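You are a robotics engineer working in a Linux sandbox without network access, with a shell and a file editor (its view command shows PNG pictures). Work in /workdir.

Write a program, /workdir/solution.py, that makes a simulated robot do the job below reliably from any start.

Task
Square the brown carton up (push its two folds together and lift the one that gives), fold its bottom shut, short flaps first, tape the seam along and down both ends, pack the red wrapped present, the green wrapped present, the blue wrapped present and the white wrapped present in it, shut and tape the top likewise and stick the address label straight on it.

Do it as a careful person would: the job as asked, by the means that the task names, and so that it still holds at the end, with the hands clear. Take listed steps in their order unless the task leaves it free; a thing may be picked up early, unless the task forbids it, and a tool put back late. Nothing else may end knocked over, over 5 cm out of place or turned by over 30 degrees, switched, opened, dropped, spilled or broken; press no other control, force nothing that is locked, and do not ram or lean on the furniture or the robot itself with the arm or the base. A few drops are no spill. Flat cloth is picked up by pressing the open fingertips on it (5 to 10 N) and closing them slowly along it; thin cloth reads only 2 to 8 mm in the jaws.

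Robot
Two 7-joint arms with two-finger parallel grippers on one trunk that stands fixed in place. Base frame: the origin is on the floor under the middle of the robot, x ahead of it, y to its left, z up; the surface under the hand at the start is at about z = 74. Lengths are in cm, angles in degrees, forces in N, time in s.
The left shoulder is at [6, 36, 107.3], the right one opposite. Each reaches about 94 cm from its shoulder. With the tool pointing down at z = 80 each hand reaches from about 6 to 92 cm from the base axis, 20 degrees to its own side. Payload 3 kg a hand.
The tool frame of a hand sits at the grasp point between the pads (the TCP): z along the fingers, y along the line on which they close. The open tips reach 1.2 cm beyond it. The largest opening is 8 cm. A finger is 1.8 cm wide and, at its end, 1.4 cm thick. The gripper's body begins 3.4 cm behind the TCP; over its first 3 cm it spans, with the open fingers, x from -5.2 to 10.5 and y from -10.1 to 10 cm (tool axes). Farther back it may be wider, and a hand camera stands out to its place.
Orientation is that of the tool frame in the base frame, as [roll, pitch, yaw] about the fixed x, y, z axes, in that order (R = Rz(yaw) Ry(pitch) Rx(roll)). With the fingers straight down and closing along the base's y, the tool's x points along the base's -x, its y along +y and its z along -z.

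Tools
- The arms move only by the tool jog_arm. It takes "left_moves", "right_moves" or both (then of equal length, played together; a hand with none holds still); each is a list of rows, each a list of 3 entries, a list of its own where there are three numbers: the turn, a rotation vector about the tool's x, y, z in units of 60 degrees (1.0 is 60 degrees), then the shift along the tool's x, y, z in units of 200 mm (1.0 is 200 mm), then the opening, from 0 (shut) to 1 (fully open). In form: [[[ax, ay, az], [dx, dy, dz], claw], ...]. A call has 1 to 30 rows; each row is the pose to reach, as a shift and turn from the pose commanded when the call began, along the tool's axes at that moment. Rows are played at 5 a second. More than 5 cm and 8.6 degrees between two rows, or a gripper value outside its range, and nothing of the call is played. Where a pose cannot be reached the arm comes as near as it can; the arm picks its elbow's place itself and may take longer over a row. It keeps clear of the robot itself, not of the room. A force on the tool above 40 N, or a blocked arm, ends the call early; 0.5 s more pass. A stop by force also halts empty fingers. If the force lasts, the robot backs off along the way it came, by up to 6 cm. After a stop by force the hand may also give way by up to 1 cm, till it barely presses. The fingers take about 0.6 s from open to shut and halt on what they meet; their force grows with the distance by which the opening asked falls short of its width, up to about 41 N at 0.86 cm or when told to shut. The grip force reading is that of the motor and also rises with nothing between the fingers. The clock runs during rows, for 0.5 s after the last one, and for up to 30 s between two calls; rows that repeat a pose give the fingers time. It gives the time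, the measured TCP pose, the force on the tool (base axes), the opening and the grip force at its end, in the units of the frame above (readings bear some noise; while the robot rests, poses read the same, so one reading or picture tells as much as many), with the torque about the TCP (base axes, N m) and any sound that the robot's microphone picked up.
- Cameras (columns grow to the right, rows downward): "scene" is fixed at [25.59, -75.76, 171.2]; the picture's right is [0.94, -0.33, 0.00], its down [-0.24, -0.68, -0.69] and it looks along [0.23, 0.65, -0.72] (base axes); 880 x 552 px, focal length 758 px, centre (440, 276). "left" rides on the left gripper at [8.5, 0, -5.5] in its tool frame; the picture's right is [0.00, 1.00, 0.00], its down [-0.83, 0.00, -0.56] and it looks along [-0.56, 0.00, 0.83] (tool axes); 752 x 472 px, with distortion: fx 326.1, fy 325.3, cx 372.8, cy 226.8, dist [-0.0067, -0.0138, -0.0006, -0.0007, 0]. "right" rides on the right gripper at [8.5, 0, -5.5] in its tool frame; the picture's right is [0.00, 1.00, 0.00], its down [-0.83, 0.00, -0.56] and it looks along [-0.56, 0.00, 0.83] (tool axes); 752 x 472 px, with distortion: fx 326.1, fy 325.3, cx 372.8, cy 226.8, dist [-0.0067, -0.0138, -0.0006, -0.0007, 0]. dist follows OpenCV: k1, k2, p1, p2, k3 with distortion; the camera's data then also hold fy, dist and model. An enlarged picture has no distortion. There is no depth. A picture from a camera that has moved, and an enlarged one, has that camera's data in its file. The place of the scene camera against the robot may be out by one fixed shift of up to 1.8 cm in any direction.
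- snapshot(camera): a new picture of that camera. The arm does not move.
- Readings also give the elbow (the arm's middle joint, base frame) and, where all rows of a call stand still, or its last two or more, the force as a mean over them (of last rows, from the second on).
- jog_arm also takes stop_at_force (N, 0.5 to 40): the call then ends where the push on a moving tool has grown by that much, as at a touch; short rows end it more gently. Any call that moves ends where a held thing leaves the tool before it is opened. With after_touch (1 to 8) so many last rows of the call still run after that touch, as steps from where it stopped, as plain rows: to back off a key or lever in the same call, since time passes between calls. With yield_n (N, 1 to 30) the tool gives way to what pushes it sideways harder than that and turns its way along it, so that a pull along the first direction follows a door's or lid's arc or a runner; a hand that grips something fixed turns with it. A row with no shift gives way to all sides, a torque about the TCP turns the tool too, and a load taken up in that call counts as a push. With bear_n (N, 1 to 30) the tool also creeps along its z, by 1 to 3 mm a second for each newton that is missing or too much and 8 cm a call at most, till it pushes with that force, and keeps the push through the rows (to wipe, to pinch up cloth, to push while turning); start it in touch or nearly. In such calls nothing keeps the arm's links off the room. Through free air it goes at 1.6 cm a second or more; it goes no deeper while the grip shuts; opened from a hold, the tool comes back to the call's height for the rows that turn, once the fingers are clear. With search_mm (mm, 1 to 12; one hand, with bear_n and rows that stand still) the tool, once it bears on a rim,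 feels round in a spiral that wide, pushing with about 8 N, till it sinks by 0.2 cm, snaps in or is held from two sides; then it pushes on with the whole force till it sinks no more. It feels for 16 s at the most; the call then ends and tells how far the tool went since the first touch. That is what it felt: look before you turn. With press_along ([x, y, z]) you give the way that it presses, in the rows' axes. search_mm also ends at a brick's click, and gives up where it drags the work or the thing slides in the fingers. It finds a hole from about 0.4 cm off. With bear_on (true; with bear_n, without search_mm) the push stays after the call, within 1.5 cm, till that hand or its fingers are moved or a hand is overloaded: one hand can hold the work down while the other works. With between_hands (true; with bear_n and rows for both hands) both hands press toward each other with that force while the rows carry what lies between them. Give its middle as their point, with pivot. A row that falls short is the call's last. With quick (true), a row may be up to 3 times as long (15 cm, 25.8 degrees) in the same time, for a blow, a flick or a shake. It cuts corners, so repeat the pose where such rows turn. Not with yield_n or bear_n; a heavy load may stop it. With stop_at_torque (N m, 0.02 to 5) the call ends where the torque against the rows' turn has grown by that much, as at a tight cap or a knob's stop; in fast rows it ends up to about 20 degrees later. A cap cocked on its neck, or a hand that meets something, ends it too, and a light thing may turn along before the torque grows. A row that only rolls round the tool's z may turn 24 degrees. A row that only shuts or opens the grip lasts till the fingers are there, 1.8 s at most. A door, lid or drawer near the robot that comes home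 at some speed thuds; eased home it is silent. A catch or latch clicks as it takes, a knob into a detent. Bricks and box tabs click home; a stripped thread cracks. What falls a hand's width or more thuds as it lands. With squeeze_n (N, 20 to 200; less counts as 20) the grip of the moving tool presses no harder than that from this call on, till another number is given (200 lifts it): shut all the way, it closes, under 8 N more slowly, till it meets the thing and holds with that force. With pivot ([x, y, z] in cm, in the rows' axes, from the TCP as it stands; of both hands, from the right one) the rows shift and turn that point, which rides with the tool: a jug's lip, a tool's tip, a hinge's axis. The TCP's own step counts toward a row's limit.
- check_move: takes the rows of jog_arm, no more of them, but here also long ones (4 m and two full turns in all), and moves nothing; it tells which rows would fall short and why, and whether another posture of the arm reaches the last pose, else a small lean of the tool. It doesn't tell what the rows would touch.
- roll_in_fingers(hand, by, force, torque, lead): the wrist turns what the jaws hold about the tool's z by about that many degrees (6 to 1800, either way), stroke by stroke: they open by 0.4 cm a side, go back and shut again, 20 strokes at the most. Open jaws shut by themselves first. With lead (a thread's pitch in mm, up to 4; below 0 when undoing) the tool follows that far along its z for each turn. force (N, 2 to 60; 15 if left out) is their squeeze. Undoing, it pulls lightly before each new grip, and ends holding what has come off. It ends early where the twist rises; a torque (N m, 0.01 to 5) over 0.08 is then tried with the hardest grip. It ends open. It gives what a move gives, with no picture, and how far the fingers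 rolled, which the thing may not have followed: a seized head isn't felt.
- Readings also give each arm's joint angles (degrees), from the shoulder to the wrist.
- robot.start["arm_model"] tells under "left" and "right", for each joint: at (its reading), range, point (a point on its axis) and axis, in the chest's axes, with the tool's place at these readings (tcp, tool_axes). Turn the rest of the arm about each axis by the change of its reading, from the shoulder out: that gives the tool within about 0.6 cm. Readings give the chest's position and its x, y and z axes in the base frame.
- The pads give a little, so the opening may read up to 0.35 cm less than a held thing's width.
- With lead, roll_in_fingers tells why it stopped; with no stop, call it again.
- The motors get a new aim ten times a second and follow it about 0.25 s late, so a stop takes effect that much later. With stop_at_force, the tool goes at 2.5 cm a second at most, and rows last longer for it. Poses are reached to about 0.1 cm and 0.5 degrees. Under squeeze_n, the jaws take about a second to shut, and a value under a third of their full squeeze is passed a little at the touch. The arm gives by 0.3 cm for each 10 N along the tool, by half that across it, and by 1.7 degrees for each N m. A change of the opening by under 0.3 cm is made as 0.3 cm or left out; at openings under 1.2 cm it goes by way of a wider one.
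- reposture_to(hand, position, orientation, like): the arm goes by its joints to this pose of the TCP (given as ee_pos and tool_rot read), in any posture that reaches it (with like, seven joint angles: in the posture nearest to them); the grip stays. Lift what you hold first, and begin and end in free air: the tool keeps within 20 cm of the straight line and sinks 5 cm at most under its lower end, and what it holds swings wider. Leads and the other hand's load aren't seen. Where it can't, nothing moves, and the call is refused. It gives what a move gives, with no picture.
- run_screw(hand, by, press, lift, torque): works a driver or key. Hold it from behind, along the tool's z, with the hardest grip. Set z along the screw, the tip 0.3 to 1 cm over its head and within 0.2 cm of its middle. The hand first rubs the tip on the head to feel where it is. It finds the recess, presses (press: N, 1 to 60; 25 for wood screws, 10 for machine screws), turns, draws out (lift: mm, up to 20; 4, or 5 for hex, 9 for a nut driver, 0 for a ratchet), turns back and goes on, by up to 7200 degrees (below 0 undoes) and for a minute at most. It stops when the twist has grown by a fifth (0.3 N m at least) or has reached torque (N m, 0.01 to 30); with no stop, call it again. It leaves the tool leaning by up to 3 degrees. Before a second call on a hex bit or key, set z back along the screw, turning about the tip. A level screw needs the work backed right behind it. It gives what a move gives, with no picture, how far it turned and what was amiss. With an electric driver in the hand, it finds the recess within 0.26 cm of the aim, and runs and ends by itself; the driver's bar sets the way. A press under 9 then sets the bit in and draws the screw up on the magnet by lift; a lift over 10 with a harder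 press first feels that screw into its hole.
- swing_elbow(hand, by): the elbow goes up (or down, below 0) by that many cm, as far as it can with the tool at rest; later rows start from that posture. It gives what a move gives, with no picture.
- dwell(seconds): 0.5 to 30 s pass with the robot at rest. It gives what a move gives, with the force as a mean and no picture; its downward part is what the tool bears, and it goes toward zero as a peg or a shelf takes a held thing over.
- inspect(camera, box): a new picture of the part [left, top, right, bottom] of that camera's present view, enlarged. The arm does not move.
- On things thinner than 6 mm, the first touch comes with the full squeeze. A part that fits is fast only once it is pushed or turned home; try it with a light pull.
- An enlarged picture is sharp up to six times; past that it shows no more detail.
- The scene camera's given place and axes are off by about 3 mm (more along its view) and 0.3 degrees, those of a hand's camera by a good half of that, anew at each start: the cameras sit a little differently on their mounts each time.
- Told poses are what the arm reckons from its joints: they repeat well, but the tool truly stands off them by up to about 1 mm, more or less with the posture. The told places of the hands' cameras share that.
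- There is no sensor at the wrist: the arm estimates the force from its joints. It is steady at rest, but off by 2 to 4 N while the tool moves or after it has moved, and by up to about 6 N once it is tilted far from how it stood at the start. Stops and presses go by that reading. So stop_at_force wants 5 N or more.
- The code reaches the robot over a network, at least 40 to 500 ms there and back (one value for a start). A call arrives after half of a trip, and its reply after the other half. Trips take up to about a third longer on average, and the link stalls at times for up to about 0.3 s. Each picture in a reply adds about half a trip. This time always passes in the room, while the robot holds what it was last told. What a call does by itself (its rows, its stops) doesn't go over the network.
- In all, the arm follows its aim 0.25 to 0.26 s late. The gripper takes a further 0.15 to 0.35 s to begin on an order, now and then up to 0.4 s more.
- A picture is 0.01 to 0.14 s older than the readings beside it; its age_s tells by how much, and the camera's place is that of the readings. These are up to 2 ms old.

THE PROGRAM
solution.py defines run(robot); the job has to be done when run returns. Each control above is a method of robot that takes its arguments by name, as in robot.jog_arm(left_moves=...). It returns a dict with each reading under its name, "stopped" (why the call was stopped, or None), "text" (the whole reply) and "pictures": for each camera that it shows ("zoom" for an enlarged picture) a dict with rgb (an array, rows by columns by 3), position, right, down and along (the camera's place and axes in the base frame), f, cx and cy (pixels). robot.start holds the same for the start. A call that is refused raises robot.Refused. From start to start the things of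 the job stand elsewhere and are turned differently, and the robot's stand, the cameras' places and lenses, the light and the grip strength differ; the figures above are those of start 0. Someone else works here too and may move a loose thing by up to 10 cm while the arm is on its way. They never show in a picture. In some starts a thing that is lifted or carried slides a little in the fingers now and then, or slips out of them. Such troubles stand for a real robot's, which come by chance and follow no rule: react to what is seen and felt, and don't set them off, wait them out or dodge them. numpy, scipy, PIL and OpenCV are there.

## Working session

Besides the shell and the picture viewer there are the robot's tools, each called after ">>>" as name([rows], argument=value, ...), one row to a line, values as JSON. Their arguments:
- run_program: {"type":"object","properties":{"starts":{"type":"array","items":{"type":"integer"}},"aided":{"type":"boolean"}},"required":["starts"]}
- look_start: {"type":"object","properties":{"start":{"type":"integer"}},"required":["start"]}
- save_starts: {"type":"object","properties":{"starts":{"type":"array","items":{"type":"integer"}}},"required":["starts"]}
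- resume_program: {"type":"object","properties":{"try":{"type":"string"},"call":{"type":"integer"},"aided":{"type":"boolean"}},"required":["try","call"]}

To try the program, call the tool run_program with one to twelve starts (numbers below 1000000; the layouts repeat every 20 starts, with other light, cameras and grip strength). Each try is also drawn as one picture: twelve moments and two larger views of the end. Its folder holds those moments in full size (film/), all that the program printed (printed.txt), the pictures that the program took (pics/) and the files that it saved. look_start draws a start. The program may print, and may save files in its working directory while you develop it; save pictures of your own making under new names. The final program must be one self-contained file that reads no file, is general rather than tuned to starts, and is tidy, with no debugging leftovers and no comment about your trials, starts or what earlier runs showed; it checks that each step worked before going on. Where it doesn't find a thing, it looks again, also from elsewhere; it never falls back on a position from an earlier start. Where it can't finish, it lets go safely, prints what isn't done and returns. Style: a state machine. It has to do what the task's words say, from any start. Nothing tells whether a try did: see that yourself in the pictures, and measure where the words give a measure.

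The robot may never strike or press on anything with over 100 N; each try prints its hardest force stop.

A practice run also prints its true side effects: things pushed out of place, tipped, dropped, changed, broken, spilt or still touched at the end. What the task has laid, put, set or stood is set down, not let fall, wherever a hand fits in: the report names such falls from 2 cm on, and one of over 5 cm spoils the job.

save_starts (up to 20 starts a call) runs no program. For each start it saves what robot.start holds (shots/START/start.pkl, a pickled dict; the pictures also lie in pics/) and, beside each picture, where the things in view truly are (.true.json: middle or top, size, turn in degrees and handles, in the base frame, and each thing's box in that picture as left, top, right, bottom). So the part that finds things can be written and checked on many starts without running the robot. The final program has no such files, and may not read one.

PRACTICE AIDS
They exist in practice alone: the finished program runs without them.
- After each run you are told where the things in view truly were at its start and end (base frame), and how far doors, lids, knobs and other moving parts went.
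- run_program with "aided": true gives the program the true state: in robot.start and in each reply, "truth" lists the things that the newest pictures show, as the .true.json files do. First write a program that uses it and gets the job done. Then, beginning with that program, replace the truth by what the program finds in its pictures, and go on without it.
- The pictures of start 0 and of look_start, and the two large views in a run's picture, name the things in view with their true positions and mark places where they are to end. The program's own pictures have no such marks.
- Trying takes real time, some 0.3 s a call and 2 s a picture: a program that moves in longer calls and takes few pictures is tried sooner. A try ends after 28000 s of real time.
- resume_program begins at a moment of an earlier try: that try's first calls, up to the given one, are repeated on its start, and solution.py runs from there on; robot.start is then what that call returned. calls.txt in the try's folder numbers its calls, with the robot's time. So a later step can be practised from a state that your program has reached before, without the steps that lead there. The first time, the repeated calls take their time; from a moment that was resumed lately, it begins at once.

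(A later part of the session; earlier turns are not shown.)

```bash
cd /workdir; cat src/p7*.py src/p8*.py
```

```text
# ---------------------------------------------------------------- the robot

STIFFNESS = 20


class Trouble(Exception):
    """A step did not work."""


class Arms:
    """Moves the hands through poses in the base frame and keeps their readings."""

    def __init__(self, robot):
        self.robot, self.sounds, self.table_colour = robot, [], {}
        self.read(robot.start)
        self.aim, self.trail, self.stopped = dict(self.pose), [], set()

    def read(self, reply):
        self.sounds += str(reply.get('heard') or '').replace(',', ' ').split()
        if 'left_ee_pos' in reply:
            self.pose = {hand: Pose(reply[f'{hand}_ee_pos'],
                                    Rotation.from_euler('xyz', reply[f'{hand}_tool_rot'], degrees=True).as_matrix(),
                                    reply[f'{hand}_opening']) for hand in HANDS}
            self.force = {hand: np.array(reply[f'{hand}_force']) for hand in HANDS}
            self.joints = {hand: np.array(reply[f'{hand}_joint angles']) for hand in HANDS}

    def call(self, tool_name, **arguments):
        try:
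            reply = getattr(self.robot, tool_name)(**arguments)
        except self.robot.Refused as refusal:
            raise Trouble(f'{tool_name} was refused: {refusal}')
        self.read(reply)
        return reply

    def rows(self, paths, step, turn):
        """The hands' paths in step with each other, cut into rows of at most step cm and turn degrees."""
        rows = [dict(self.aim)]
        for index in range(max(map(len, paths.values()))):
            start = rows[-1]
            goal = {**start, **{hand: path[min(index, len(path) - 1)] for hand, path in paths.items()}}
            count = int(np.ceil(max(max(np.divide(start[hand].gap(goal[hand]), (step, turn))) for hand in paths)
                                - 1e-6)) or 1
            rows += [{hand: start[hand].toward(goal[hand], share) for hand in HANDS}
                     for share in np.arange(1, count + 1) / count]
        return rows[1:]

    def move(self, left=None, right=None, step=4, turn=8, **options):
        """Go through these poses; True if stop_at_force ended the move at a touch."""
        paths = {hand: path if isinstance(path, list) else [path]
                 for hand, path in zip(HANDS, (left, right)) if path is not None}
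        rows = self.rows(paths, step, turn)
        for part in np.array_split(rows, -(-len(rows) // 30)):
            moves = {f'{hand}_moves': [self.jog_row(hand, row[hand]) for row in part] for hand in paths}
            reply = self.call('jog_arm', **moves, **options)
            problem = reply['stopped'] or next((key for key in reply if 'out of reach' in key), None)
            passed = [self.aim, *part]
            if not problem:
                self.trail += passed[:-1]
                self.aim = dict(part[-1])
                continue
            nearest = np.argmin([sum(row[hand].gap(self.pose[hand])[0] for hand in paths) for row in passed])
            self.trail += passed[:nearest]
            self.stopped.update(paths)
            self.aim = {**self.aim, **{hand: self.pose[hand].jaws(passed[nearest][hand].opening) for hand in paths}}
            if 'as much as was asked' in problem:
                return True
            raise Trouble(problem.split(';')[0])
        return False

    def bear(self, hand, path, force, direction, step):
        """Follow the path while pushing that way with this force; how much deeper than its end the hand got."""
        self.move(**{hand: path}, step=step, bear_n=force, press_along=(direction @ self.aim[hand].R).tolist())
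        deeper = (self.pose[hand].p - path[-1].p) @ direction
        self.aim[hand] = path[-1].moved((deeper + force / STIFFNESS) * direction)
        self.stopped.add(hand)
        return deeper

    def jog_row(self, hand, pose):
        change = self.aim[hand].inv() @ pose
        return [(rotvec(change.R) / 60).tolist(), (change.p / 20).tolist(), float(np.clip(pose.opening / 8, 0, 1))]

    def move_both(self, frame, pose_of, stations, **options):
        """Mirrored moves: pose_of(sign, *station) in the frame, for each station in turn."""
        return self.move(**{hand: [frame @ pose_of(sign, *np.atleast_1d(station)) for station in stations]
                            for hand, sign in SIGN.items()}, **options)

    def travel(self, above, **goals):
        """Up to this height, across, and down to the goals in free air, where an aim lost in a stop is set right."""
        self.move(**{hand: [self.aim[hand].up(max(above - self.aim[hand].p[2], 0)),
                            goal.up(max(above - goal.p[2], 0)), goal] for hand, goal in goals.items()})
        self.trail = []
        for hand in self.stopped & set(goals):
            self.aim[hand] = self.pose[hand].jaws(goals[hand].opening)
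        self.stopped -= set(goals)

    def withdraw(self):
        """Back the way the hands came since they last travelled, which also puts back what they took."""
        trail, self.trail = self.trail[::-1], []
        if trail:
            self.move(**{hand: [row[hand] for row in trail] for hand in HANDS})
        self.trail = []

    def grip(self, hand, opening, **options):
        """The opening that the fingers come to."""
        self.move(**{hand: self.aim[hand].jaws(opening)}, **options)
        return self.pose[hand].opening

    def unwind(self):
        """With the fingers down in free air: bring arms that have wound themselves up back to elbow up."""
        for hand, sign in SIGN.items():
            aim, third = self.aim[hand], 10 + 10 * sign
            if abs(self.joints[hand][2] - third) > 25 or abs(self.joints[hand][4]) > 60:
                like = [0, 10, third, 115, 0, 55, float(sign * bearing(-aim.R[:, 0]) + 20)]
                self.call('reposture_to', hand=hand, position=aim.p.tolist(), like=like,
                          orientation=Rotation.from_matrix(aim.R).as_euler('xyz', degrees=True).tolist())

    def look(self, hand, hidden=()):
        other = LEFT if hand == RIGHT else RIGHT
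        picture = self.call('snapshot', camera=hand)['pictures'][hand]
        view = View(picture, hand_at(self.pose[hand])[:3] + hand_at(self.pose[other]) + list(hidden))
        if hand not in self.table_colour:
            self.table_colour[hand] = view.table_colour()
        view.balance(self.table_colour[hand])
        return view


# ---------------------------------------------------------------- the job

STEPS = ('square the carton', 'fold the bottom', 'tape the bottom', *(f'pack the {name} present' for name in PRESENTS),
         'fold the top', 'tape the top', 'stick the label on')
SURVEYS = (((50, 16, 126, 3), (44, -26, 126, 18)), ((40, 24, 128, 10), (56, -34, 128, 2)),
           ((60, 8, 126, 0), (38, -16, 128, 8)))

# The hand's body fits the carton only along its middle, so the presents go there in two stacks. For each:
# the hand's lean, its offset along the present, the present's place across the carton and its foot at release.
STOWAGE = {'red': (15, 1.6, -1.3, 1.4), 'green': (20, -1.0, 3.6, 1.1), 'blue': (0, 1.4, -3.6, 4.3),
           'white': (10, -1.0, 3.6, 4.7)}


def sweep(*stations, step=5):
    """Values in steps from the first station through the others, without the first."""
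    return [value for first, last in zip(stations, stations[1:])
            for value in np.linspace(first, last, int(np.ceil(np.abs(np.subtract(last, first)).max() / step)) + 1)[1:]]


def expect(condition, complaint):
    if not condition:
        raise Trouble(complaint)


class Job:
    """Each state looks at what it needs, acts, checks the result and returns the next state."""

    def __init__(self, robot):
        self.arms, self.scene, self.done = Arms(robot), Scene(), set()
        self.flat = self.carton = self.place = self.gun_home = None
        self.setbacks, self.bends = Counter(), 0

    @property
    def end(self):
        """The end of the carton that is up."""
        return 'bottom' if self.carton.frame.p[2] > ON_FLAPS - 1 else 'top'

    def unpacked(self):
        return [name for name in PRESENTS if f'pack the {name} present' not in self.done]

    def next_state(self):
        """What the standing carton needs next, as it was last seen."""
        long, short = self.carton.long.values(), self.carton.short.values()
        if f'tape the {self.end}' in self.done:
            return self.turn_over if self.end == 'bottom' else self.take_label
        if self.end == 'top' and self.unpacked():
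            return self.pack if max(long) < -45 else self.open_long_flaps
        if min(long) > 35:
            return self.hold_flaps_shut
        if min(short) > 45:
            return self.fold_long_flaps
        lowest, highest = (-14, -2) if self.end == 'top' or self.setbacks['fold_short_flaps'] else (-14, 6)
        return self.fold_short_flaps if lowest < min(long) and max(long) < highest else self.raise_long_flaps

    # ---- looking

    def clear_height(self):
        return (self.carton.frame.p[2] if self.carton else ON_FLAPS) + 12

    def clutter(self):
        return [frame @ solid for frame, solid in self.scene.small_things()]

    def overview(self, which=0):
        self.arms.travel(self.clear_height(), **{hand: aim_camera(vec(x, y, z), (x + ahead, y, TABLE), -X).jaws(8)
                                                 for hand, (x, y, z, ahead) in zip(HANDS, SURVEYS[which])})
        return [self.arms.look(hand) for hand in HANDS]

    def views_across(self, centre, z, yaw=65):
        self.arms.travel(self.clear_height(), **{hand: overlook(sign, centre, z, yaw) for hand, sign in SIGN.items()})
        self.arms.unwind()
        return [self.arms.look(hand, self.clutter()) for hand in HANDS]

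    def measure(self, *guesses):
        """Look at the standing carton and keep whichever guess, once fitted, shows it best."""
        frame = guesses[0].frame
        for yaw, rise in ((65, 28), (45, 34)):
            carton = best_carton(self.views_across(frame.p, min(frame.p[2] + rise, 121), yaw), guesses)
            if carton:
                self.carton = carton
                return carton
        raise Trouble('the carton is not seen as expected')

    def taken(self):
        """Where no present and no board can be."""
        scene = self.scene
        solids = [rectangle(0, scene.edge, -90, 90), rectangle(0, 120, scene.left_end, 90)]
        solids += gun_solids(scene.gun) + [scene.feeder @ FEEDER, scene.label @ LABEL]
        solids += [scene.leaflet @ rectangle(-0.5, 30, -25, 25)] if scene.leaflet else []
        return solids + (self.carton.solids()[:1] if self.carton else [self.flat @ FLAT])

    # ---- states

    def survey(self):
        scene, views = self.scene, []
        for which in range(len(SURVEYS)):
            views += self.overview(which)
            scene.edge, scene.right_end, scene.left_end = find_table(views)
            scene.leaflet, scene.gun = find_leaflet(views, scene.edge), find_gun(views)
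            scene.label = scene.feeder = find_label(views)
            self.flat = find_flat_carton(views)
            if self.flat and scene.gun and scene.label:
                scene.board = find_board(views, self.taken())
            if scene.board:
                scene.presents = {name: find_present(views[-2], name, scene.board, self.taken()) for name in PRESENTS}
                if all(scene.presents.values()) and scene.leaflet:
                    break
        expect(scene.board, 'the things of the job were not all found')
        return self.slide_carton

    def find_flat_again(self):
        for which in range(len(SURVEYS)):
            flat = find_flat_carton(self.overview(which))
            if flat:
                self.flat = flat
                return
        raise Trouble('the flat carton was not found')

    def follow_flat(self, hands):
        """True if the flat carton still lies about where it was seen."""
        flat = follow_flat_carton([self.arms.look(hand, self.clutter()) for hand in hands], self.flat)
        if flat and self.flat.gap(flat)[0] < 2 and self.flat.gap(flat)[1] < 5:
            self.flat = flat
            return True
        self.find_flat_again()
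        return False

    def slide_carton(self):
        """Slide the flat carton to where both hands fit beside its folds, the one that gives on the left."""
        arms, goal = self.arms, self.scene.place_for_squaring(self.flat)
        for _ in range(4):
            shift, turn = self.flat.gap(goal)
            if shift < 1.2 and turn < 4:
                break
            midway = self.flat.toward(goal, 0.5).yaw
            press = Pose([0, 0, 2.3], down(wrap(midway - 45, 180) + 45 - midway), 8)
            arms.travel(TABLE + 20, left=overlook(1, goal.p + 20 * Y, TABLE + 42), right=self.flat @ press.up(12))
            if not self.follow_flat(HANDS):
                continue
            arms.move(right=self.flat @ press.up(1), step=2.5)
            arms.move(right=self.flat @ press.up(-0.6), step=0.3)
            arms.move(right=[frame @ press.up(-0.6) for frame in self.scene.way_to_slide(self.flat, goal)],
                      step=1, turn=3)
            self.find_flat_again()
        expect(self.flat.gap(goal)[0] < 3 and self.flat.gap(goal)[1] < 10, 'the flat carton did not slide')
        return self.square

    def square(self):
        """Push the folds together, lift the one that gives, and open the tube past square so that it stays open."""
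        arms = self.arms
        arms.travel(TABLE + 20, **{hand: self.flat @ beside_fold(sign, 1, 16) for hand, sign in SIGN.items()})
        if not self.follow_flat(HANDS):
            return self.slide_carton
        flat, preload = self.flat, 0.72 + 0.2 * self.setbacks['square']
        arms.move_both(flat, beside_fold, [(1, 4)], step=2.5)
        expect(not arms.move_both(flat, beside_fold, [(1, 1.4)], step=0.5, stop_at_force=10),
               'a hand met something beside the carton')
        arms.move_both(flat, beside_fold, [-preload], step=0.25)
        arms.move(left=[flat @ fold_lifted(angle, preload) for angle in sweep(0, 35, step=1.5)])
        arms.move_both(flat, folds_opened, sweep((37.5, 0, 0), (60, 25, 10), (90, 40, 20), (115, 60, 32), step=3.5))
        arms.move_both(flat, folds_opened, sweep((115, 60, 32), (136, 78, 42), step=2), stop_at_force=15)
        arms.move_both(flat, folds_opened, sweep((122, 66, 35), (110, 57, 30), (85, 40, 22), (66, 30, 20), step=3.5))
        arms.move(left=arms.aim[LEFT].moved(flat.R @ vec(-8, 0, 4)),
                  right=arms.aim[RIGHT].moved(flat.R @ vec(3, 0, 10)), step=0.8)
        return self.stand_up

    def stand_up(self):
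        """Pinch the upper bottom flap and set the tube on its top flaps, its long walls across the robot."""
        arms = self.arms
        tube = find_lying_carton(self.views_across(self.flat.p, TABLE + 40), self.flat)
        if tube is None:
            self.find_flat_again()
            return self.slide_carton if self.setback(self.square, 'the carton did not open') else None
< truncated lines 301-392 >
...est_carton([arms.look(RIGHT, self.clutter())], [Carton(frame, 2, (90, 90), (90, 90))])
        expect(shut and min(shut.long.values()) > 75, 'the long flaps are not shut')
        self.carton = shut
        self.done.add(f'fold the {self.end}')
        return self.take_gun

    def take_gun(self):
        arms, scene = self.arms, self.scene
        for rise, back in ((16, 0), (16, 0), (34, 6), (16, 0), (34, -6), (16, 0)):
            arms.travel(self.clear_height() + 2, right=scene.gun @ Pose([-5 - back, -1.8, rise], down(0), 8))
            gun = find_gun([arms.look(RIGHT)])
            settled = gun is not None and rise < 20 and gun.gap(scene.gun)[0] < 2
            scene.gun = gun or scene.gun
            if settled:
                break
        expect(settled, 'the tape gun was not found')
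        grip = scene.gun @ GUN_GRIP.jaws(6)
        arms.move(right=grip.up(5), step=2.5)
        expect(not arms.move(right=grip.up(0.5), step=0.5, stop_at_force=10), 'the hand met the tape gun too early')
        arms.move(right=grip, step=0.3)
        expect(1.8 < arms.grip(RIGHT, 0, squeeze_n=200) < 2.6, 'the tape gun was missed')
        self.gun_home, scene.gun = scene.gun, None
        arms.move(right=grip.jaws(0).at_height(self.clear_height() + 12), step=2.5)
        return self.tape

    def tape(self):
        """Up the far wall, along the seam and down the near wall; tilting the gun back then cuts the tape."""
        arms, frame = self.arms, self.carton.frame

        def gun(x, rise, tilt):
            return frame @ gun_on_lid(x, rise, tilt) @ GUN_GRIP.jaws(0)
        arms.sounds.clear()
        start = gun(14.5, 8, 0)
        arms.move(right=[Pose([*arms.aim[RIGHT].p[:2], start.p[2]], start.R, 0),
                         start.moved(frame.R @ vec(-4, -14, 0)), start], step=3.5)
        arms.move(right=gun(14, -5, 0), step=2)
        arms.move(right=gun(12.8, -5, 0), step=0.5)
        wall = 11.4 - arms.bear(RIGHT, [gun(12.6, -5, 0)] * 8, 9, -frame.R @ X, 0.55)
        arms.move(right=[arms.aim[RIGHT]] * 3)
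        arms.bear(RIGHT, [arms.aim[RIGHT].up(4.7)], 9, -frame.R @ X, 0.55)
        arms.move(right=[gun(wall + 0.75 * cos(angle), 0.9 * sin(angle), 0) for angle in sweep(0, 90, step=15)], step=0.55)
        arms.bear(RIGHT, [gun(wall, 0.9, 0)] * 4 + [gun(4, 0.9, 0)], 9, -Z, 0.55)
        expect('rip' in arms.sounds, 'the tape did not take hold')
        arms.move(left=[frame @ on_long_flaps(90, 1.5), frame @ on_long_flaps(90, 3).moved(6 * Y)], step=1)
        arms.move(left=[frame @ on_long_flaps(90, 7).moved(14 * Y), frame @ hold_beside_tape(10).moved(8 * Y)])
        rise = (frame.inv() @ arms.aim[RIGHT] @ GUN_GRIP.inv() @ GUN_ROLLER)[2] - LID
        rise -= arms.bear(RIGHT, [gun(x, rise, tilt) for x, tilt in ((-2, 10), (-6, 20), (-9, 30))], 9, -Z, 0.7) + 0.45
        arms.move(left=frame @ [hold_beside_tape(6), hold_beside_tape(1)])
        arms.move(left=frame @ hold_beside_tape(-0.5), step=0.3)
        corner = [gun(-11.4 - 0.8 * sin(angle), rise * cos(angle), 40 + angle * 12 / 90) for angle in sweep(0, 90, step=15)]
        arms.move(right=[gun(-11.4, rise, 40), *corner, gun(-12.1, -1, 52)], step=0.5)
        arms.bear(RIGHT, [gun(-12.1, -1, 52)] * 4 + [gun(-12.1, -5, 52)], 7, frame.R @ X, 0.5)
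        wall = (frame.inv() @ arms.aim[RIGHT] @ GUN_GRIP.inv() @ GUN_ROLLER)[0]
        for tilt in range(46, 20, -4):
            arms.move(right=gun(wall, -5, tilt), turn=3)
            if 'snap' in arms.sounds:
                break
        arms.move(right=[gun(-15, -5, tilt), gun(-15, 8, tilt)], step=1.5)
        arms.move(right=gun(-12, 8, 30).moved(frame.R @ (-18 * Y)), left=frame @ hold_beside_tape(10), step=2.5)
        return self.check_taped

    def put_gun_back(self):
        arms, home = self.arms, self.gun_home @ GUN_GRIP.jaws(0)
        arms.move(right=home.at_height(max(arms.aim[RIGHT].p[2], self.clear_height() + 8)), step=3.5)
        arms.move(right=home.up(3), step=2.5)
        arms.move(right=home.up(-0.5), step=0.4, stop_at_force=9)
        arms.grip(RIGHT, 6)
        self.scene.gun, self.gun_home = self.gun_home, None

    def check_taped(self):
        self.put_gun_back()
        frame = self.carton.frame
        self.measure(Carton(frame, 2, (90, 90), (90, 90)))
        expect(min(self.carton.long.values()) > 75, 'the tape does not hold the flaps')
        self.done.add(f'tape the {self.end}')
        return self.next_state()

    def turn_over(self):
        """Squeeze the long walls between both hands' fingertips and roll the carton end over end."""
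        arms, axis = self.arms, self.carton.frame.at_height(0)

        def squeeze(*stations, **options):
            return arms.move_both(axis, squeeze_wall, stations, **options)
        arms.travel(self.clear_height(), **{hand: axis @ squeeze_wall(sign, FLIP_GRIP_Z + 14, 0, 4)
                                            for hand, sign in SIGN.items()})
        squeeze((FLIP_GRIP_Z + 5, 0, 1.5), step=2.5)
        expect(not squeeze((FLIP_GRIP_Z, 0, 1.5), step=0.5, stop_at_force=10), 'a hand met something beside the carton')
        squeeze((FLIP_GRIP_Z, 0, -0.8), step=0.4)
        squeeze((FLIP_Z, 0, -0.8), step=1.5)
        squeeze(*((FLIP_Z, turn, -0.8) for turn in sweep(0, 180, step=6)))
        squeeze((FLIP_END_Z + 1.5, 180, -0.8), step=1.2)
        squeeze((FLIP_END_Z - 0.1, 180, -0.8), step=0.3)
        squeeze((FLIP_END_Z, 180, 1.5), step=0.5)
        squeeze((FLIP_END_Z + 6, 180, 2), (FLIP_END_Z + 22, 180, 6), (FLIP_END_Z + 22, 90, 6))
        self.measure(Carton(axis.at_height(ON_BOTTOM), -2), self.carton)
        expect(self.end == 'top', 'the carton was not turned over')
        return self.next_state()

    def open_long_flaps(self):
        """Bend the long flaps far out, so that they stay clear of the hand's camera."""
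        arms, frame = self.arms, self.carton.frame
        arms.travel(self.clear_height(), **{hand: frame @ at_long(sign, 2, 11, 15) for hand, sign in SIGN.items()})
        arms.move_both(frame, at_long, [(2, 5.5, 15)], step=2)
        arms.move_both(frame, push_long_out, [0, *sweep(0, -125, step=6)])
        arms.move_both(frame, push_long_out, [-100, -75, -50], step=1.5)
        self.measure(Carton(frame, self.carton.shear, (-64, -64)))
        expect(max(self.carton.long.values()) < -45, 'the long flaps did not stay open')
        return self.next_state()

    def grasp_for(self, name):
        """The grasp of a present that has the most room, with the wrist in the middle of its range."""
        size, present, (lean, offset, _, _) = PRESENTS[name], self.scene.presents[name], STOWAGE[name]
        others = copy(self.scene)
        others.presents = {key: frame for key, frame in self.scene.presents.items() if key != name}
        grasps = [present @ level(0, 0, turn, 0) @ Pose([-offset, 0, size[2] - 0.6], leaning(0, lean), size[1] + 1.6)
                  for turn in range(0, 360, 90 if size[0] == size[1] else 180)]
        return min(grasps, key=lambda grasp: np.sum(np.maximum(1 - others.clearances(cloud(hand_at(grasp))), 0) ** 2)
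                   + (wrap(bearing(-grasp.R[:, 0]) + 55) / 130) ** 8 + abs(wrap(bearing(-grasp.R[:, 0]) + 55)) / 1000)

    def reach_for(self, name):
        """Hover over the present until it is seen right below; the grasp for it."""
        arms, scene = self.arms, self.scene
        overviews = iter(range(len(SURVEYS)))
        for _ in range(7):
            before = scene.presents[name]
            if before:
                arms.travel(self.clear_height() + 3, left=self.grasp_for(name).up(13).jaws(8))
                views = [arms.look(LEFT)]
            else:
                views = self.overview(next(overviews, 0))
            found = [find_present(view, name, scene.board, self.taken()) for view in views]
            scene.presents[name] = next(filter(None, found), None)
            if before and scene.presents[name] and before.gap(scene.presents[name])[0] < 3:
                return self.grasp_for(name)
        raise Trouble(f'the {name} present was not found')

    def pack(self):
        arms, floor = self.arms, self.carton.frame.at_height(TABLE)
        name = self.unpacked()[0]
        size, (lean, offset, across, foot) = PRESENTS[name], STOWAGE[name]
        arms.travel(self.clear_height(), right=overlook(-1, floor.p - 20 * Y, TABLE + 36))
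        grasp = self.reach_for(name)
        arms.move(left=grasp.up(3), step=2.5)
        expect(not arms.move(left=grasp, step=0.5, stop_at_force=10), f'the hand met the {name} present too early')
        expect(abs(arms.grip(LEFT, 0, squeeze_n=20) - size[1]) < 0.5, f'the {name} present was missed')
        stowed = floor @ Pose([0, across + offset, foot + size[2] - 0.6], leaning(-90, lean), 0)
        arms.move(left=grasp.jaws(0).up(3), step=1.5)
        arms.move(left=[grasp.jaws(0).at_height(TABLE + 25), stowed.at_height(TABLE + 25)])
        arms.move(left=stowed.at_height(TABLE + 16), step=2.5)
        arms.move(left=stowed, step=0.5, stop_at_force=12)
        expect(abs(arms.pose[LEFT].opening - size[1]) < 0.5, f'the {name} present slipped out')
        arms.grip(LEFT, size[1] + 1.2)
        if name == 'red':
            arms.move(left=[floor @ Pose([0, y, z], leaning(-90, lean), opening) for y, z, lean, opening in (
                (0.3, 6, 15, size[1] + 1.2), (3.8, 6, 24, 2), (3.8, 4.2, 24, 2), (0.8, 4.2, 16, 2), (1.5, 5, 17, 2))],
                step=0.7)
        arms.move(left=arms.aim[LEFT].at_height(TABLE + 25), step=2.5)
        self.scene.presents[name] = None
        self.done.add(f'pack the {name} present')
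        self.measure(self.carton)
        return self.next_state()

    def raise_long_flaps(self):
        """Bring the long flaps back to just outside upright, where the short ones pass between them."""
        arms, frame, angles = self.arms, self.carton.frame, self.carton.long
        self.bends += 1
        expect(self.bends % 5, 'the long flaps do not stay upright')
        inward = [hand for hand, sign in SIGN.items() if angles[sign] > -14]
        if len(inward) < 2:
            first = min(angles.values()) - 10
            outside = against_flap(first - 5, 8.5, 30, 0.9, 1)
            arms.travel(self.clear_height(), **{hand: frame @ at_long(sign, outside[0] - 1, 14, 15)
                                                for hand, sign in SIGN.items()})
            arms.move_both(frame, at_long, [(*outside, 30)], step=2.5)
            arms.move_both(frame, push_long_in, [first, *sweep(first, 14 + 4 * self.bends, step=7)])
            arms.move_both(frame, at_long, [(-7, 7, 35)], step=1.5)
        else:
            arms.travel(self.clear_height(), **{hand: frame @ at_long(sign, 2.8, 12, 15) for hand, sign in SIGN.items()})
            arms.move_both(frame, at_long, [(2.8, 6, 12)], step=2)
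            arms.move_both(frame, push_long_out, [-12], step=0.5)
            arms.move_both(frame, at_long, [(2.8, 6, 12)])
        self.measure(Carton(frame, self.carton.shear, (-5, -5), self.carton.short.values()))
        return self.next_state()

    def take_label(self):
        arms, scene = self.arms, self.scene
        arms.travel(self.clear_height(), right=overlook(-1, self.carton.frame.p - 20 * Y, TABLE + 36))
        for rise in (17, 17, 30, 17):
            arms.travel(self.clear_height(), left=scene.label @ Pose([-4, 0, rise], down(-60), 8))
            label = find_label([arms.look(LEFT)])
            settled = label is not None and rise < 20 and label.gap(scene.label)[0] < 2
            scene.label = scene.feeder = label or scene.label
            if settled:
                break
        expect(settled, 'the label was not found')
        arms.move(left=label @ at_label(0, 10, 50, 4.5))
        arms.move(left=label @ [at_label(0.5, 3, 50, 4.5), at_label(0.7, 0.4, 50, 4.5), at_label(1.2, 0.4, 50, 4.5)],
                  step=1)
        arms.grip(LEFT, 0, squeeze_n=200)
        arms.move(left=label @ [at_label(1.5, 2.5, 45, 0), at_label(2.5, 6, 40, 0), at_label(3, 12, 40, 0)], step=0.6)
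        return self.stick_label

    def stick_label(self):
        """Stand the hanging label on its far end on the left flap, tip it down flat, let go and press it on."""
        arms, frame = self.arms, self.carton.frame
        arms.move(left=frame @ lay_label(57).up(8), step=2.5)
        arms.move(left=frame @ lay_label(57).up(1), step=1.5)
        arms.move(left=[frame @ lay_label(angle) for angle in (57, *sweep(57, 0))], step=0.6)
        arms.grip(LEFT, 1.2)
        arms.move(left=frame @ lay_label(0, 1.2, 3), step=0.3)
        arms.move(left=frame @ lay_label(0, 1.2, 8), step=1)
        laid = frame @ level(-0.5, 3.6, 0, LID)
        arms.travel(self.clear_height(), left=laid @ Pose([0, -3, 14], down(-90), 8))
        label = find_label_on_lid(arms.look(LEFT), laid)
        expect(label, 'the label is not on the carton')
        for x in (4, 0, -4):
            press = label @ tool([x, 0, 0], down(0), 3)
            arms.move(left=press.up(2), step=2.5)
            arms.move(left=press.up(-0.8), step=0.3, stop_at_force=10)
            arms.move(left=press.up(2), step=1)
        expect(abs(wrap(label.yaw - frame.yaw, 180)) < 10, 'the label is crooked')
        self.done.add('stick the label on')
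        return None

    # ---- setbacks

    def setback(self, state, reason):
        """Note it; True while the state is worth another try."""
        print(f'{state.__name__}: {reason}')
        self.setbacks[state.__name__] += 1
        return self.setbacks[state.__name__] < 4

    def let_go(self):
        """Put back what is held and take the hands clear."""
        def rise():
            self.arms.travel(self.clear_height(), **{
                hand: aim.up(max(self.clear_height() - aim.p[2], 0)) for hand, aim in self.arms.aim.items()})
        for step in (self.put_gun_back if self.gun_home else self.arms.withdraw, rise):
            try:
                step()
            except Trouble as trouble:
                print(f'letting go: {trouble}')

    def look_again(self):
        if not self.scene.board:
            return self.survey
        if not self.carton:
            return self.stand_up
        guesses = [self.carton]
        if self.end == 'bottom' and 'tape the bottom' in self.done:
            guesses.append(Carton(self.carton.frame.at_height(ON_BOTTOM)))
        self.measure(*guesses)
        return self.next_state()

    def run(self, state):
        while state:
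            try:
                state = state()
            except Trouble as trouble:
                state = self.look_again if self.setback(state, trouble) else None
                self.let_go()
        self.arms.trail = []
        self.let_go()
        left_over = [step for step in STEPS if step not in self.done]
        print('Not done: ' + ', '.join(left_over) if left_over else 'All done.')


def run(robot):
    job = Job(robot)
    job.run(job.survey)
```

```bash
cd /workdir; sed -n 165,275p src/p8_job.py
```

```text
                  right=arms.aim[RIGHT].moved(flat.R @ vec(3, 0, 10)), step=0.8)
        return self.stand_up

    def stand_up(self):
        """Pinch the upper bottom flap and set the tube on its top flaps, its long walls across the robot."""
        arms = self.arms
        tube = find_lying_carton(self.views_across(self.flat.p, TABLE + 40), self.flat)
        if tube is None:
            self.find_flat_again()
            return self.slide_carton if self.setback(self.square, 'the carton did not open') else None
        x, y, yaw, corner = tube
        crease = level(x, y, yaw) @ level(2 * HALF_WIDTH * cos(corner), -5.05, 90, SKIN + 2 * HALF_WIDTH * sin(corner))
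        self.place = self.scene.place_for_taping(ON_FLAPS, self.flat.p)
        arms.travel(TABLE + 28, left=crease @ at_lying_flap(12, 12, 40), right=overlook(-1, self.place.p - 22 * Y, 112))
        arms.move(left=crease @ [at_lying_flap(11.5, 0.5), at_lying_flap(5.3, 0)], step=2)
        arms.move(left=[crease @ at_lying_flap(5.3, rise, 62, opening)
                        for rise, opening in ((0.3, 3), (0.8, 1.5)) + ((1.5, 0),) * 4])
        expect(arms.pose[LEFT].opening > 0.15, 'the flap was missed')
        standing = Carton(level(*self.place.p[:2], 90, ON_FLAPS), 85 - corner)
        pinch = standing.frame @ Pose([-HALF_WIDTH * cos(corner), -HALF_WIDTH * sin(corner), 5.65], down(180), 0)
        arms.move(left=[crease @ at_lying_flap(5.3, 9, 62, 0), crease @ at_lying_flap(1, 16, 40, 0), pinch.up(8)],
                  step=2, turn=5)
        arms.move(left=pinch.up(2.5), step=1.5)
        arms.move(left=pinch.up(-1.2), step=0.4, stop_at_force=6)
        arms.grip(LEFT, 4)
        self.measure(standing)
        self.done.add('square the carton')
        return self.next_state()

    def turn_carton(self, goal):
        """Pinch the right long flap and carry the open carton to the goal frame."""
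        arms = self.arms
        for _ in range(3):
            carton = self.carton
            shift, turn = carton.frame.gap(goal)
            if shift < 2 and turn < 6:
                return
            pinch = pinch_right_flap(carton.long[-1])
            arms.travel(self.clear_height() + 2, left=overlook(1, goal.p + 14 * Y, self.clear_height() + 10),
                        right=carton.frame @ pinch.up(4))
            missed = arms.move(right=carton.frame @ pinch, step=0.5, stop_at_force=10) or arms.grip(RIGHT, 0) < 0.15
            if not missed:
                pinch = pinch.jaws(0)
                arms.move(right=[carton.frame.toward(goal, share) @ pinch.up(0.6) for share in np.linspace(0, 1, 17)]
                          + [goal @ pinch], step=1.5)
                carton = carton.placed(goal)
            arms.grip(RIGHT, 4)
            self.measure(carton)
        raise Trouble('the carton did not turn')

    def fold_short_flaps(self):
        """Both at once and past level, so that they stay well bent."""
        arms = self.arms
        if self.end == 'top':
            self.place = self.scene.place_for_taping(ON_BOTTOM, self.carton.frame.p)
        self.turn_carton(level(*self.place.p[:2], 90, self.place.p[2]))
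        frame = self.carton.frame
        arms.travel(self.clear_height(), **{hand: frame @ at_short(sign, -4, 12) for hand, sign in SIGN.items()})
        arms.move_both(frame, at_short, [(-3.5, 4)], step=2)
        arms.move_both(frame, push_short, [0, *sweep(0, 128)], step=0.6, stop_at_force=20)
        reached = (frame.inv() @ arms.aim[LEFT]).p
        angle = np.clip(bearing([reached[2], 11 - reached[0]]), 0, 90)
        arms.move_both(frame, push_short, [angle, 0.7 * angle, 0.45 * angle], step=1)
        arms.move_both(frame, at_short, [(0, 12)])
        self.measure(Carton(frame, 2, self.carton.long.values(), (60, 60)))
        expect(min(self.carton.short.values()) > 45, 'the short flaps did not fold')
        return self.next_state()

    def fold_long_flaps(self):
        """Upright short flaps would wedge the long ones, so they are held down until the right one covers them."""
        arms = self.arms
        self.turn_carton(self.place)
        frame, (left, right), x = self.carton.frame, self.carton.long.values(), self.carton.between_short_flaps(4.4)

        def edge(side, first, last):
            return [frame @ on_long_edge(side, angle) for angle in sweep(first, last, step=4)]
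        arms.travel(self.clear_height(), left=frame @ press_short_flaps(x, 11, 0),
                    right=frame @ on_long_edge(-1, right, 4))
        if right < 35:
            arms.move(left=frame @ press_short_flaps(x, 6, 0), step=2.5)
            arms.move(left=frame @ [press_short_flaps(x, 0, 0), press_short_flaps(x, -1, 8)], step=0.8)
        arms.move(right=frame @ on_long_edge(-1, right, 0.6), step=1.5)
        arms.move(right=frame @ on_long_edge(-1, right), step=0.3)
        if right < 35:
            arms.move(right=edge(-1, right, 40))
            arms.move(left=frame @ press_short_flaps(x, 11, 8), step=2)
        arms.move(left=frame @ [on_long_edge(1, left, 4), on_long_edge(1, left, 0.6)], step=1.5)
        arms.move(right=edge(-1, max(right, 40), 90))
        arms.move(left=frame @ on_long_edge(1, left), step=0.3)
        arms.move(left=edge(1, left, 90))
        arms.move_both(frame, on_long_edge, [(angle, 0.3, 55) for angle in (80, 70, 60, 50, 40)] + [(35, 3, 45)],
                       step=1)
        self.measure(Carton(frame, 2, (47, 47), (85, 85)))
        expect(min(self.carton.long.values()) > 35, 'the long flaps did not fold')
        return self.next_state()

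    def hold_flaps_shut(self):
        arms, frame = self.arms, self.carton.frame
        arms.travel(self.clear_height(), left=frame @ on_long_flaps(35, 5), right=frame @ Pose([2, -20, 20], down(90), 8))
        arms.move(left=frame @ on_long_flaps(35, 1), step=2)
        arms.move(left=[frame @ on_long_flaps(angle) for angle in sweep(35, 90)] + [frame @ on_long_flaps(90, -0.4)])
        shut = best_carton([arms.look(RIGHT, self.clutter())], [Carton(frame, 2, (90, 90), (90, 90))])
        expect(shut and min(shut.long.values()) > 75, 'the long flaps are not shut')
        self.carton = shut
        self.done.add(f'fold the {self.end}')
        return self.take_gun

    def take_gun(self):
        arms, scene = self.arms, self.scene
        for rise, back in ((16, 0), (16, 0), (34, 6), (16, 0), (34, -6), (16, 0)):
            arms.travel(self.clear_height() + 2, right=scene.gun @ Pose([-5 - back, -1.8, rise], down(0), 8))
```

```bash
cd /workdir; cat src/p1_geom.py src/p5_poses.py src/p4_carton.py
```

```text
"""Square, tape, pack and label a carton with two arms. Units: cm, degrees, N."""
from collections import Counter
from copy import copy

import cv2
import numpy as np
from scipy.spatial.transform import Rotation

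LEFT, RIGHT = HANDS = ('left', 'right')
X, Y, Z = np.eye(3)
TABLE = 74.0


# ---------------------------------------------------------------- geometry

def vec(*values):
    return np.array(values, float)


def unit(v):
    return np.asarray(v, float) / np.linalg.norm(v)


def sin(angle):
    return np.sin(np.radians(angle))


def cos(angle):
    return np.cos(np.radians(angle))


def wrap(angle, period=360):
    return (angle + period / 2) % period - period / 2


def heading(angle):
    return vec(cos(angle), sin(angle), 0)


def bearing(v):
    return np.degrees(np.arctan2(v[1], v[0]))


def rot(axis, angle):
    x, y, z = unit(axis)
    cross = np.array([[0, -z, y], [z, 0, -x], [-y, x, 0]])
    return np.eye(3) + sin(angle) * cross + (1 - cos(angle)) * cross @ cross


def rotvec(R):
    return np.degrees(Rotation.from_matrix(R).as_rotvec())


def down(yaw=0):
    """Fingers straight down, the hand camera looking along the heading yaw."""
    return np.column_stack([-heading(yaw), heading(yaw + 90), -Z])


class Pose:
    """A rigid frame, for a hand also with an opening. `pose @ other` maps poses, points or lists of them."""

    def __init__(self, p, R=np.eye(3), opening=None):
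        self.p, self.R, self.opening = np.array(p, float), R, opening

    def __matmul__(self, other):
        if isinstance(other, list):
            return [self @ item for item in other]
        if isinstance(other, Pose):
            return Pose(self.p + self.R @ other.p, self.R @ other.R, other.opening)
        return np.asarray(other, float) @ self.R.T + self.p

    @property
    def yaw(self):
        return bearing(self.R[:, 0])

    def inv(self):
        return Pose(-self.R.T @ self.p, self.R.T)

    def jaws(self, opening):
        return Pose(self.p, self.R, opening)

    def moved(self, shift):
        return Pose(self.p + shift, self.R, self.opening)

    def up(self, rise):
        return self.moved(Z * rise)

    def at_height(self, z):
        return self.up(z - self.p[2])

    def toward(self, other, share):
        turn = Rotation.from_rotvec(np.radians(share * rotvec(self.R.T @ other.R)))
        opening = self.opening
        if opening is not None and other.opening is not None:
            opening += share * (other.opening - opening)
        return Pose(self.p + share * (other.p - self.p), self.R @ turn.as_matrix(), opening)

    def gap(self, other):
        return np.linalg.norm(self.p - other.p), np.linalg.norm(rotvec(self.R.T @ other.R))


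def level(x, y, yaw, z=TABLE):
    return Pose([x, y, z], rot(Z, yaw))


def box(xs, ys, zs):
    return np.array([(x, y, z) for x in xs for y in ys for z in zs], float)


def drum(x, y, radius, zs):
    return np.array([(x + radius * cos(a), y + radius * sin(a), z) for z in zs for a in range(0, 360, 15)])


def climb(score, start, steps, rounds=4):
    """Pattern search for the highest score, halving the steps after each round."""
    best, steps = np.array(start, float), np.array(steps, float)
    top = score(best)
    for _ in range(rounds):
        moves = [sign * step for step in np.diag(steps) if step.any() for sign in (1, -1)]
        for _ in range(25):
            before = top
            for move in moves:
                value = score(best + move)
                if value > top:
                    best, top = best + move, value
            if top == before:
                break
        steps /= 2
    return best, top


# ---------------------------------------------------------------- hand poses

TIP = vec(0, 0, 1.2)
TIP_EDGE = vec(0.9, 0, 1.2)
CAMERA = Pose([8.5, 0, -5.5], np.column_stack([(0, 1, 0), (-0.8268, 0, -0.5625), (-0.5625, 0, 0.8268)]))
SIGN = {LEFT: 1, RIGHT: -1}


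def tool(point, R, opening=None, offset=TIP):
    """The hand pose that puts its fingertips (or another point of it) there."""
    return Pose(np.asarray(point, float) - R @ offset, R, opening)


def leaning(yaw, lean):
    """Like down(yaw), with the hand leaning away from its camera."""
    return down(yaw) @ rot(Y, lean)


def aim_camera(position, target, up):
    along = unit(np.subtract(target, position))
    downward = unit(along * (up @ along) - up)
    return Pose(position, np.column_stack([np.cross(downward, along), downward, along])) @ CAMERA.inv()


def overlook(sign, centre, z, yaw=65):
    """Fingers down beside the centre, on the left (+1) or right, the camera looking across it."""
    return Pose([*(centre[:2] - 13 * heading(-sign * yaw)[:2]), z], down(-sign * yaw), 8)


# In the flat carton's frame; sign +1 is the fold beside the short panel, the one that gives.

FLAT_HALF, FLAT_CREASE = 18.5, vec(3.5, 0, 0.35)
FOLD_CONTACT = vec(-0.9, 0, 0.5)


def beside_fold(sign, gap, z=1.4):
    return Pose([-sign * (FLAT_HALF + 0.9 + gap), 0, z], down(90 - 90 * sign), 4)


def fold_lifted(angle, preload):
    return beside_fold(1, -preload).moved(22 * vec(1 - cos(angle), 0, sin(angle)))


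def folds_opened(sign, corner, roll, tilt):
    """At a fold while the tube, opened to this corner angle, rolls on its lower crease."""
    if sign > 0:
        point = vec(-22 * cos(corner - roll) - 0.5, 0, 22 * sin(corner - roll))
    else:
        point = vec(15 * cos(roll) + 0.1, 0, 15 * sin(roll) + 0.5)
    return tool(FLAT_CREASE + point, rot(Y, -sign * tilt) @ down(90 - 90 * sign), 4, FOLD_CONTACT)


def at_lying_flap(out, rise, pitch=62, opening=5):
    """In a frame on the crease of the lying tube's upper bottom flap, x into the tube."""
    return Pose([-out, 0, rise], rot(Y, -pitch) @ down(-90), opening)


# In the standing carton's frame.

def against_flap(angle, radius, tilt, half_width, face):
    """(inward, up) from the crease of a fingertip that touches a flap's outer (+1) or inner (-1) face."""
    normal, corner = vec(cos(angle), -sin(angle)), half_width * vec(cos(tilt), sin(tilt))
    on_flap = radius * vec(sin(angle), cos(angle)) - (face + 1) * SKIN * normal
    return on_flap - face * corner * np.clip(3 * normal @ corner, -1, 1)


def at_short(end, inward, z):
    """Shut fingers over a short flap; the long flap passes between them and the camera."""
    return tool([end * (11 - inward), 3.7, z], rot(Y, 35 * end) @ down(-90), 0)


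def push_short(end, angle):
    return at_short(end, *against_flap(angle, np.interp(angle, (90, 128), (4.5, 4)), 35, 1.4, 1))


def at_long(side, inward, z, tilt):
    return tool([0, side * (7.5 - inward), z + LONG_CREASE], rot(X, -side * tilt) @ down(-90 * side), 0)


def push_long_in(side, angle):
    radius, tilt = np.interp(angle, (-20, 0, 50, 90), (7, 6.5, 6.5, 5)), np.interp(angle, (30, 90), (35, 50))
    return at_long(side, *against_flap(angle, radius, tilt, 0.9, 1), tilt)


def push_long_out(side, angle):
    return at_long(side, *against_flap(angle, 6, 10, 0.9, -1), 10)


def on_long_flap(angle, radius):
    """(distance from the seam, height) of a point on a long flap's outer face."""
    return (HALF_WIDTH - radius * sin(angle) + SKIN * cos(angle),
            LONG_CREASE + radius * cos(angle) + SKIN * sin(angle))


def pinch_right_flap(angle):
    return Pose([0, -HALF_WIDTH + 5.5 * sin(angle), 5.9], down(0), 4)


def press_short_flaps(x, z, lean):
    """One finger on each short flap, close to the left long flap."""
    return tool([x, 4.4 + z * sin(lean), z], rot(X, -lean) @ down(-90), 8)


def on_long_edge(side, angle, rise=-0.5, tilt=None):
    """Shut fingertips on a long flap's free edge: pushing its face instead would tip the carton over."""
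    tilt = tilt or np.interp(angle, (0, 40, 60, 90), (20, 35, 35, 55))
    (y, z), slope = on_long_flap(angle, FLAP - 0.9), max(tilt, 90 - angle)
    return tool([-2.8 * side, side * (y - 0.9 * cos(slope)), z + 0.9 * sin(slope) + rise],
                rot(X, -side * tilt) @ down(-90 * side), 0)


def on_long_flaps(angle, rise=0):
    """At the near end, one finger on each long flap."""
    y, z = on_long_flap(angle, 5.3)
    return tool([-7, 0, z + rise], rot(Y, -15) @ down(0), min(2 * y, 8), TIP_EDGE)


def hold_beside_tape(rise):
    return tool([5, 4.5, LID + rise], rot(X, -25) @ down(-90), 5, TIP_EDGE)


# The gun is too nose-heavy for the pads alone: the hand leans back until the handle's end lies against it.
GUN_GRIP = Pose([-3.9, -1.77, 0], leaning(0, -19))


def gun_on_lid(x, rise, tilt):
    """The gun's frame with its roller's axis at x on the seam, the handle tilted toward -x."""
    return tool([x, 0, LID + rise], rot(Y, -tilt) @ np.column_stack([-Z, X, -Y]), offset=GUN_ROLLER)


FLIP_GRIP_Z, FLIP_Z, FLIP_END_Z = TABLE + 11.2, TABLE + 18.5, TABLE + 6.7


def squeeze_wall(side, z, turn, gap):
    """Open fingertips on a long wall of a carton turned about its cross axis; z counts from the frame."""
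    tilt = 15 * cos(turn)
    point = [0, side * (HALF_WIDTH + SKIN + gap + 0.9 * abs(sin(tilt))), 0]
    return Pose([0, 0, z], rot(Y, turn)) @ tool(point, rot(X, -side * (90 - tilt)) @ down(-90 * side), 8)


def lay_label(angle, opening=0, back=0):
    """Holding the label's near end while the rest, standing on its far end, is tipped to this angle."""
    bend = [5.2 - 7.6 * cos(angle), 3.6, LID + 7.6 * sin(angle)]
    return tool(bend, rot(Y, -38 - 12 * angle / 57) @ down(-90), opening, TIP + (2.4 + back) * Z)


def at_label(inward, rise, pitch, opening):
    """In the label's frame, with the fingertips this far past its free end."""
    return tool([LABEL[0, 0] + inward, 0, rise], rot(Y, pitch - 90) @ down(-90), opening)


# ---------------------------------------------------------------- the carton
# Its frame lies in the middle of the upper short creases, x along the long walls. Flap angles count inward
# from upright. Side +1 is the long flap at +y, end +1 the short flap at +x.

HALF_LENGTH, HALF_WIDTH, SKIN, FLAP = 11.2, 7.7, 0.2, 7.5
LONG_CREASE, LID = 0.35, 0.6
ON_FLAPS, ON_BOTTOM = TABLE + 17.3, TABLE + 9.95


class Carton:
    """The standing carton: its frame, its shear and the angles of its upper flaps."""

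    def __init__(self, frame, shear=0, long=(0, 0), short=(0, 0)):
        self.frame, self.shear = frame, shear
        self.long, self.short = dict(zip((1, -1), long)), dict(zip((1, -1), short))

    @classmethod
    def of(cls, params, z):
        return cls(level(*params[:3], z), params[3], params[4:6], params[6:8])

    def params(self):
        return vec(*self.frame.p[:2], self.frame.yaw, self.shear, *self.long.values(), *self.short.values())

    def solids(self):
        across = heading(90 - self.shear)
        body = box((-HALF_LENGTH - SKIN, HALF_LENGTH + SKIN), (-HALF_WIDTH - SKIN, HALF_WIDTH + SKIN),
                   (TABLE - self.frame.p[2], LONG_CREASE)) @ np.array([X, across, Z])
        solids = [body]
        for sign in (1, -1):
            solids.append(flap_solid(sign * HALF_WIDTH * across + LONG_CREASE * Z, -sign * X, 11, self.long[sign]))
            solids.append(flap_solid(sign * HALF_LENGTH * X, sign * across, 7.3, self.short[sign]))
        return self.frame @ solids

    def between_short_flaps(self, y):
        """The x of the middle of the gap between the short flaps."""
        return FLAP * (sin(self.short[-1]) - sin(self.short[1])) / 2 + y * sin(np.clip(self.shear, -3, 3))

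    def placed(self, frame):
        return Carton(frame, self.shear, self.long.values(), self.short.values())


def fit_carton(views, guess):
    """The carton near this guess that fills the most cardboard in the pictures: (area, carton, match)."""
    evidence = [cardboard(view) * view.seen for view in views]

    def model(params):
        return Carton.of(params, guess.frame.p[2]).solids()

    def area(params):
        solids = model(params)
        return sum(image[view.cover(solids)].sum() for view, image in zip(views, evidence))
    params, _ = fit(views, cardboard, model, guess.params(), (3, 3, 8, 0, 0, 0, 0, 0))
    for flap, lowest in enumerate((-70, -70, 0, 0), 4):
        other = max((np.r_[params[:flap], angle, params[flap + 1:]] for angle in range(lowest, 91, 10)), key=area)
        if area(other) > area(params) + 250:
            params = other
    params, match = fit(views, cardboard, model, params, (0.5, 0.5, 2, 4, 6, 6, 6, 6))
    carton = Carton.of(params, guess.frame.p[2])
    for end, angle in carton.short.items():
        if 45 < angle < 80:
            carton.short[end] = short_flap_angle(views, carton, end)
    return area(params), carton, match


def short_flap_angle(views, carton, end):
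    """A half-folded short flap hardly shows in the silhouette, but its free edge does against the dark inside."""
    across = heading(90 - carton.shear)
    outward = end * np.cross(across, Z)
    crease = end * HALF_LENGTH * X + np.linspace(-6, 6, 40)[:, None] * across

    def step(angle):
        along, normal = cos(angle) * Z - sin(angle) * outward, cos(angle) * outward + sin(angle) * Z
        flap, inside = (carton.frame @ (crease + SKIN * normal + radius * along) for radius in (FLAP, FLAP + 0.4))
        return sum(np.mean(sample(view.light, view.project(flap)) - sample(view.light, view.project(inside)))
                   for view in views)
    return max(np.arange(50, 80, 0.5), key=step)


def best_carton(views, guesses):
    _, carton, match = max((fit_carton(views, guess) for guess in guesses), key=lambda result: result[0])
    return carton if match > 0.6 else None


def flap_solid(crease, axis, half_width, angle):
    turn = rot(axis, -angle)
    axes = np.array([axis, turn @ np.cross(Z, axis), turn @ Z])
    return crease + box((-half_width, half_width), (-SKIN, SKIN), (0, FLAP)) @ axes


def lying_solid(x, y, yaw, corner):
    """The carton as a tube on its front wall, opened to this corner angle; x, y is that wall's middle."""
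    lean = 2 * HALF_WIDTH * vec(cos(corner), 0, sin(corner))
    wall = box((-HALF_LENGTH - 0.1, HALF_LENGTH + 0.1), (-12.5, 12.5), (0,))
    return level(x, y, yaw) @ np.vstack([wall, wall + lean + 2 * SKIN * Z])


def find_lying_carton(views, flat):
    """(x, y, yaw, corner angle) of the opened tube that was this flat carton."""
    start = (*(flat @ vec(-7.5, 0, 0))[:2], flat.yaw, 65)
    params, match = fit(views, cardboard, lambda p: [lying_solid(*p)], start, (3, 3, 8, 12))
    return params if match > 0.6 and params[3] > 35 else None
```

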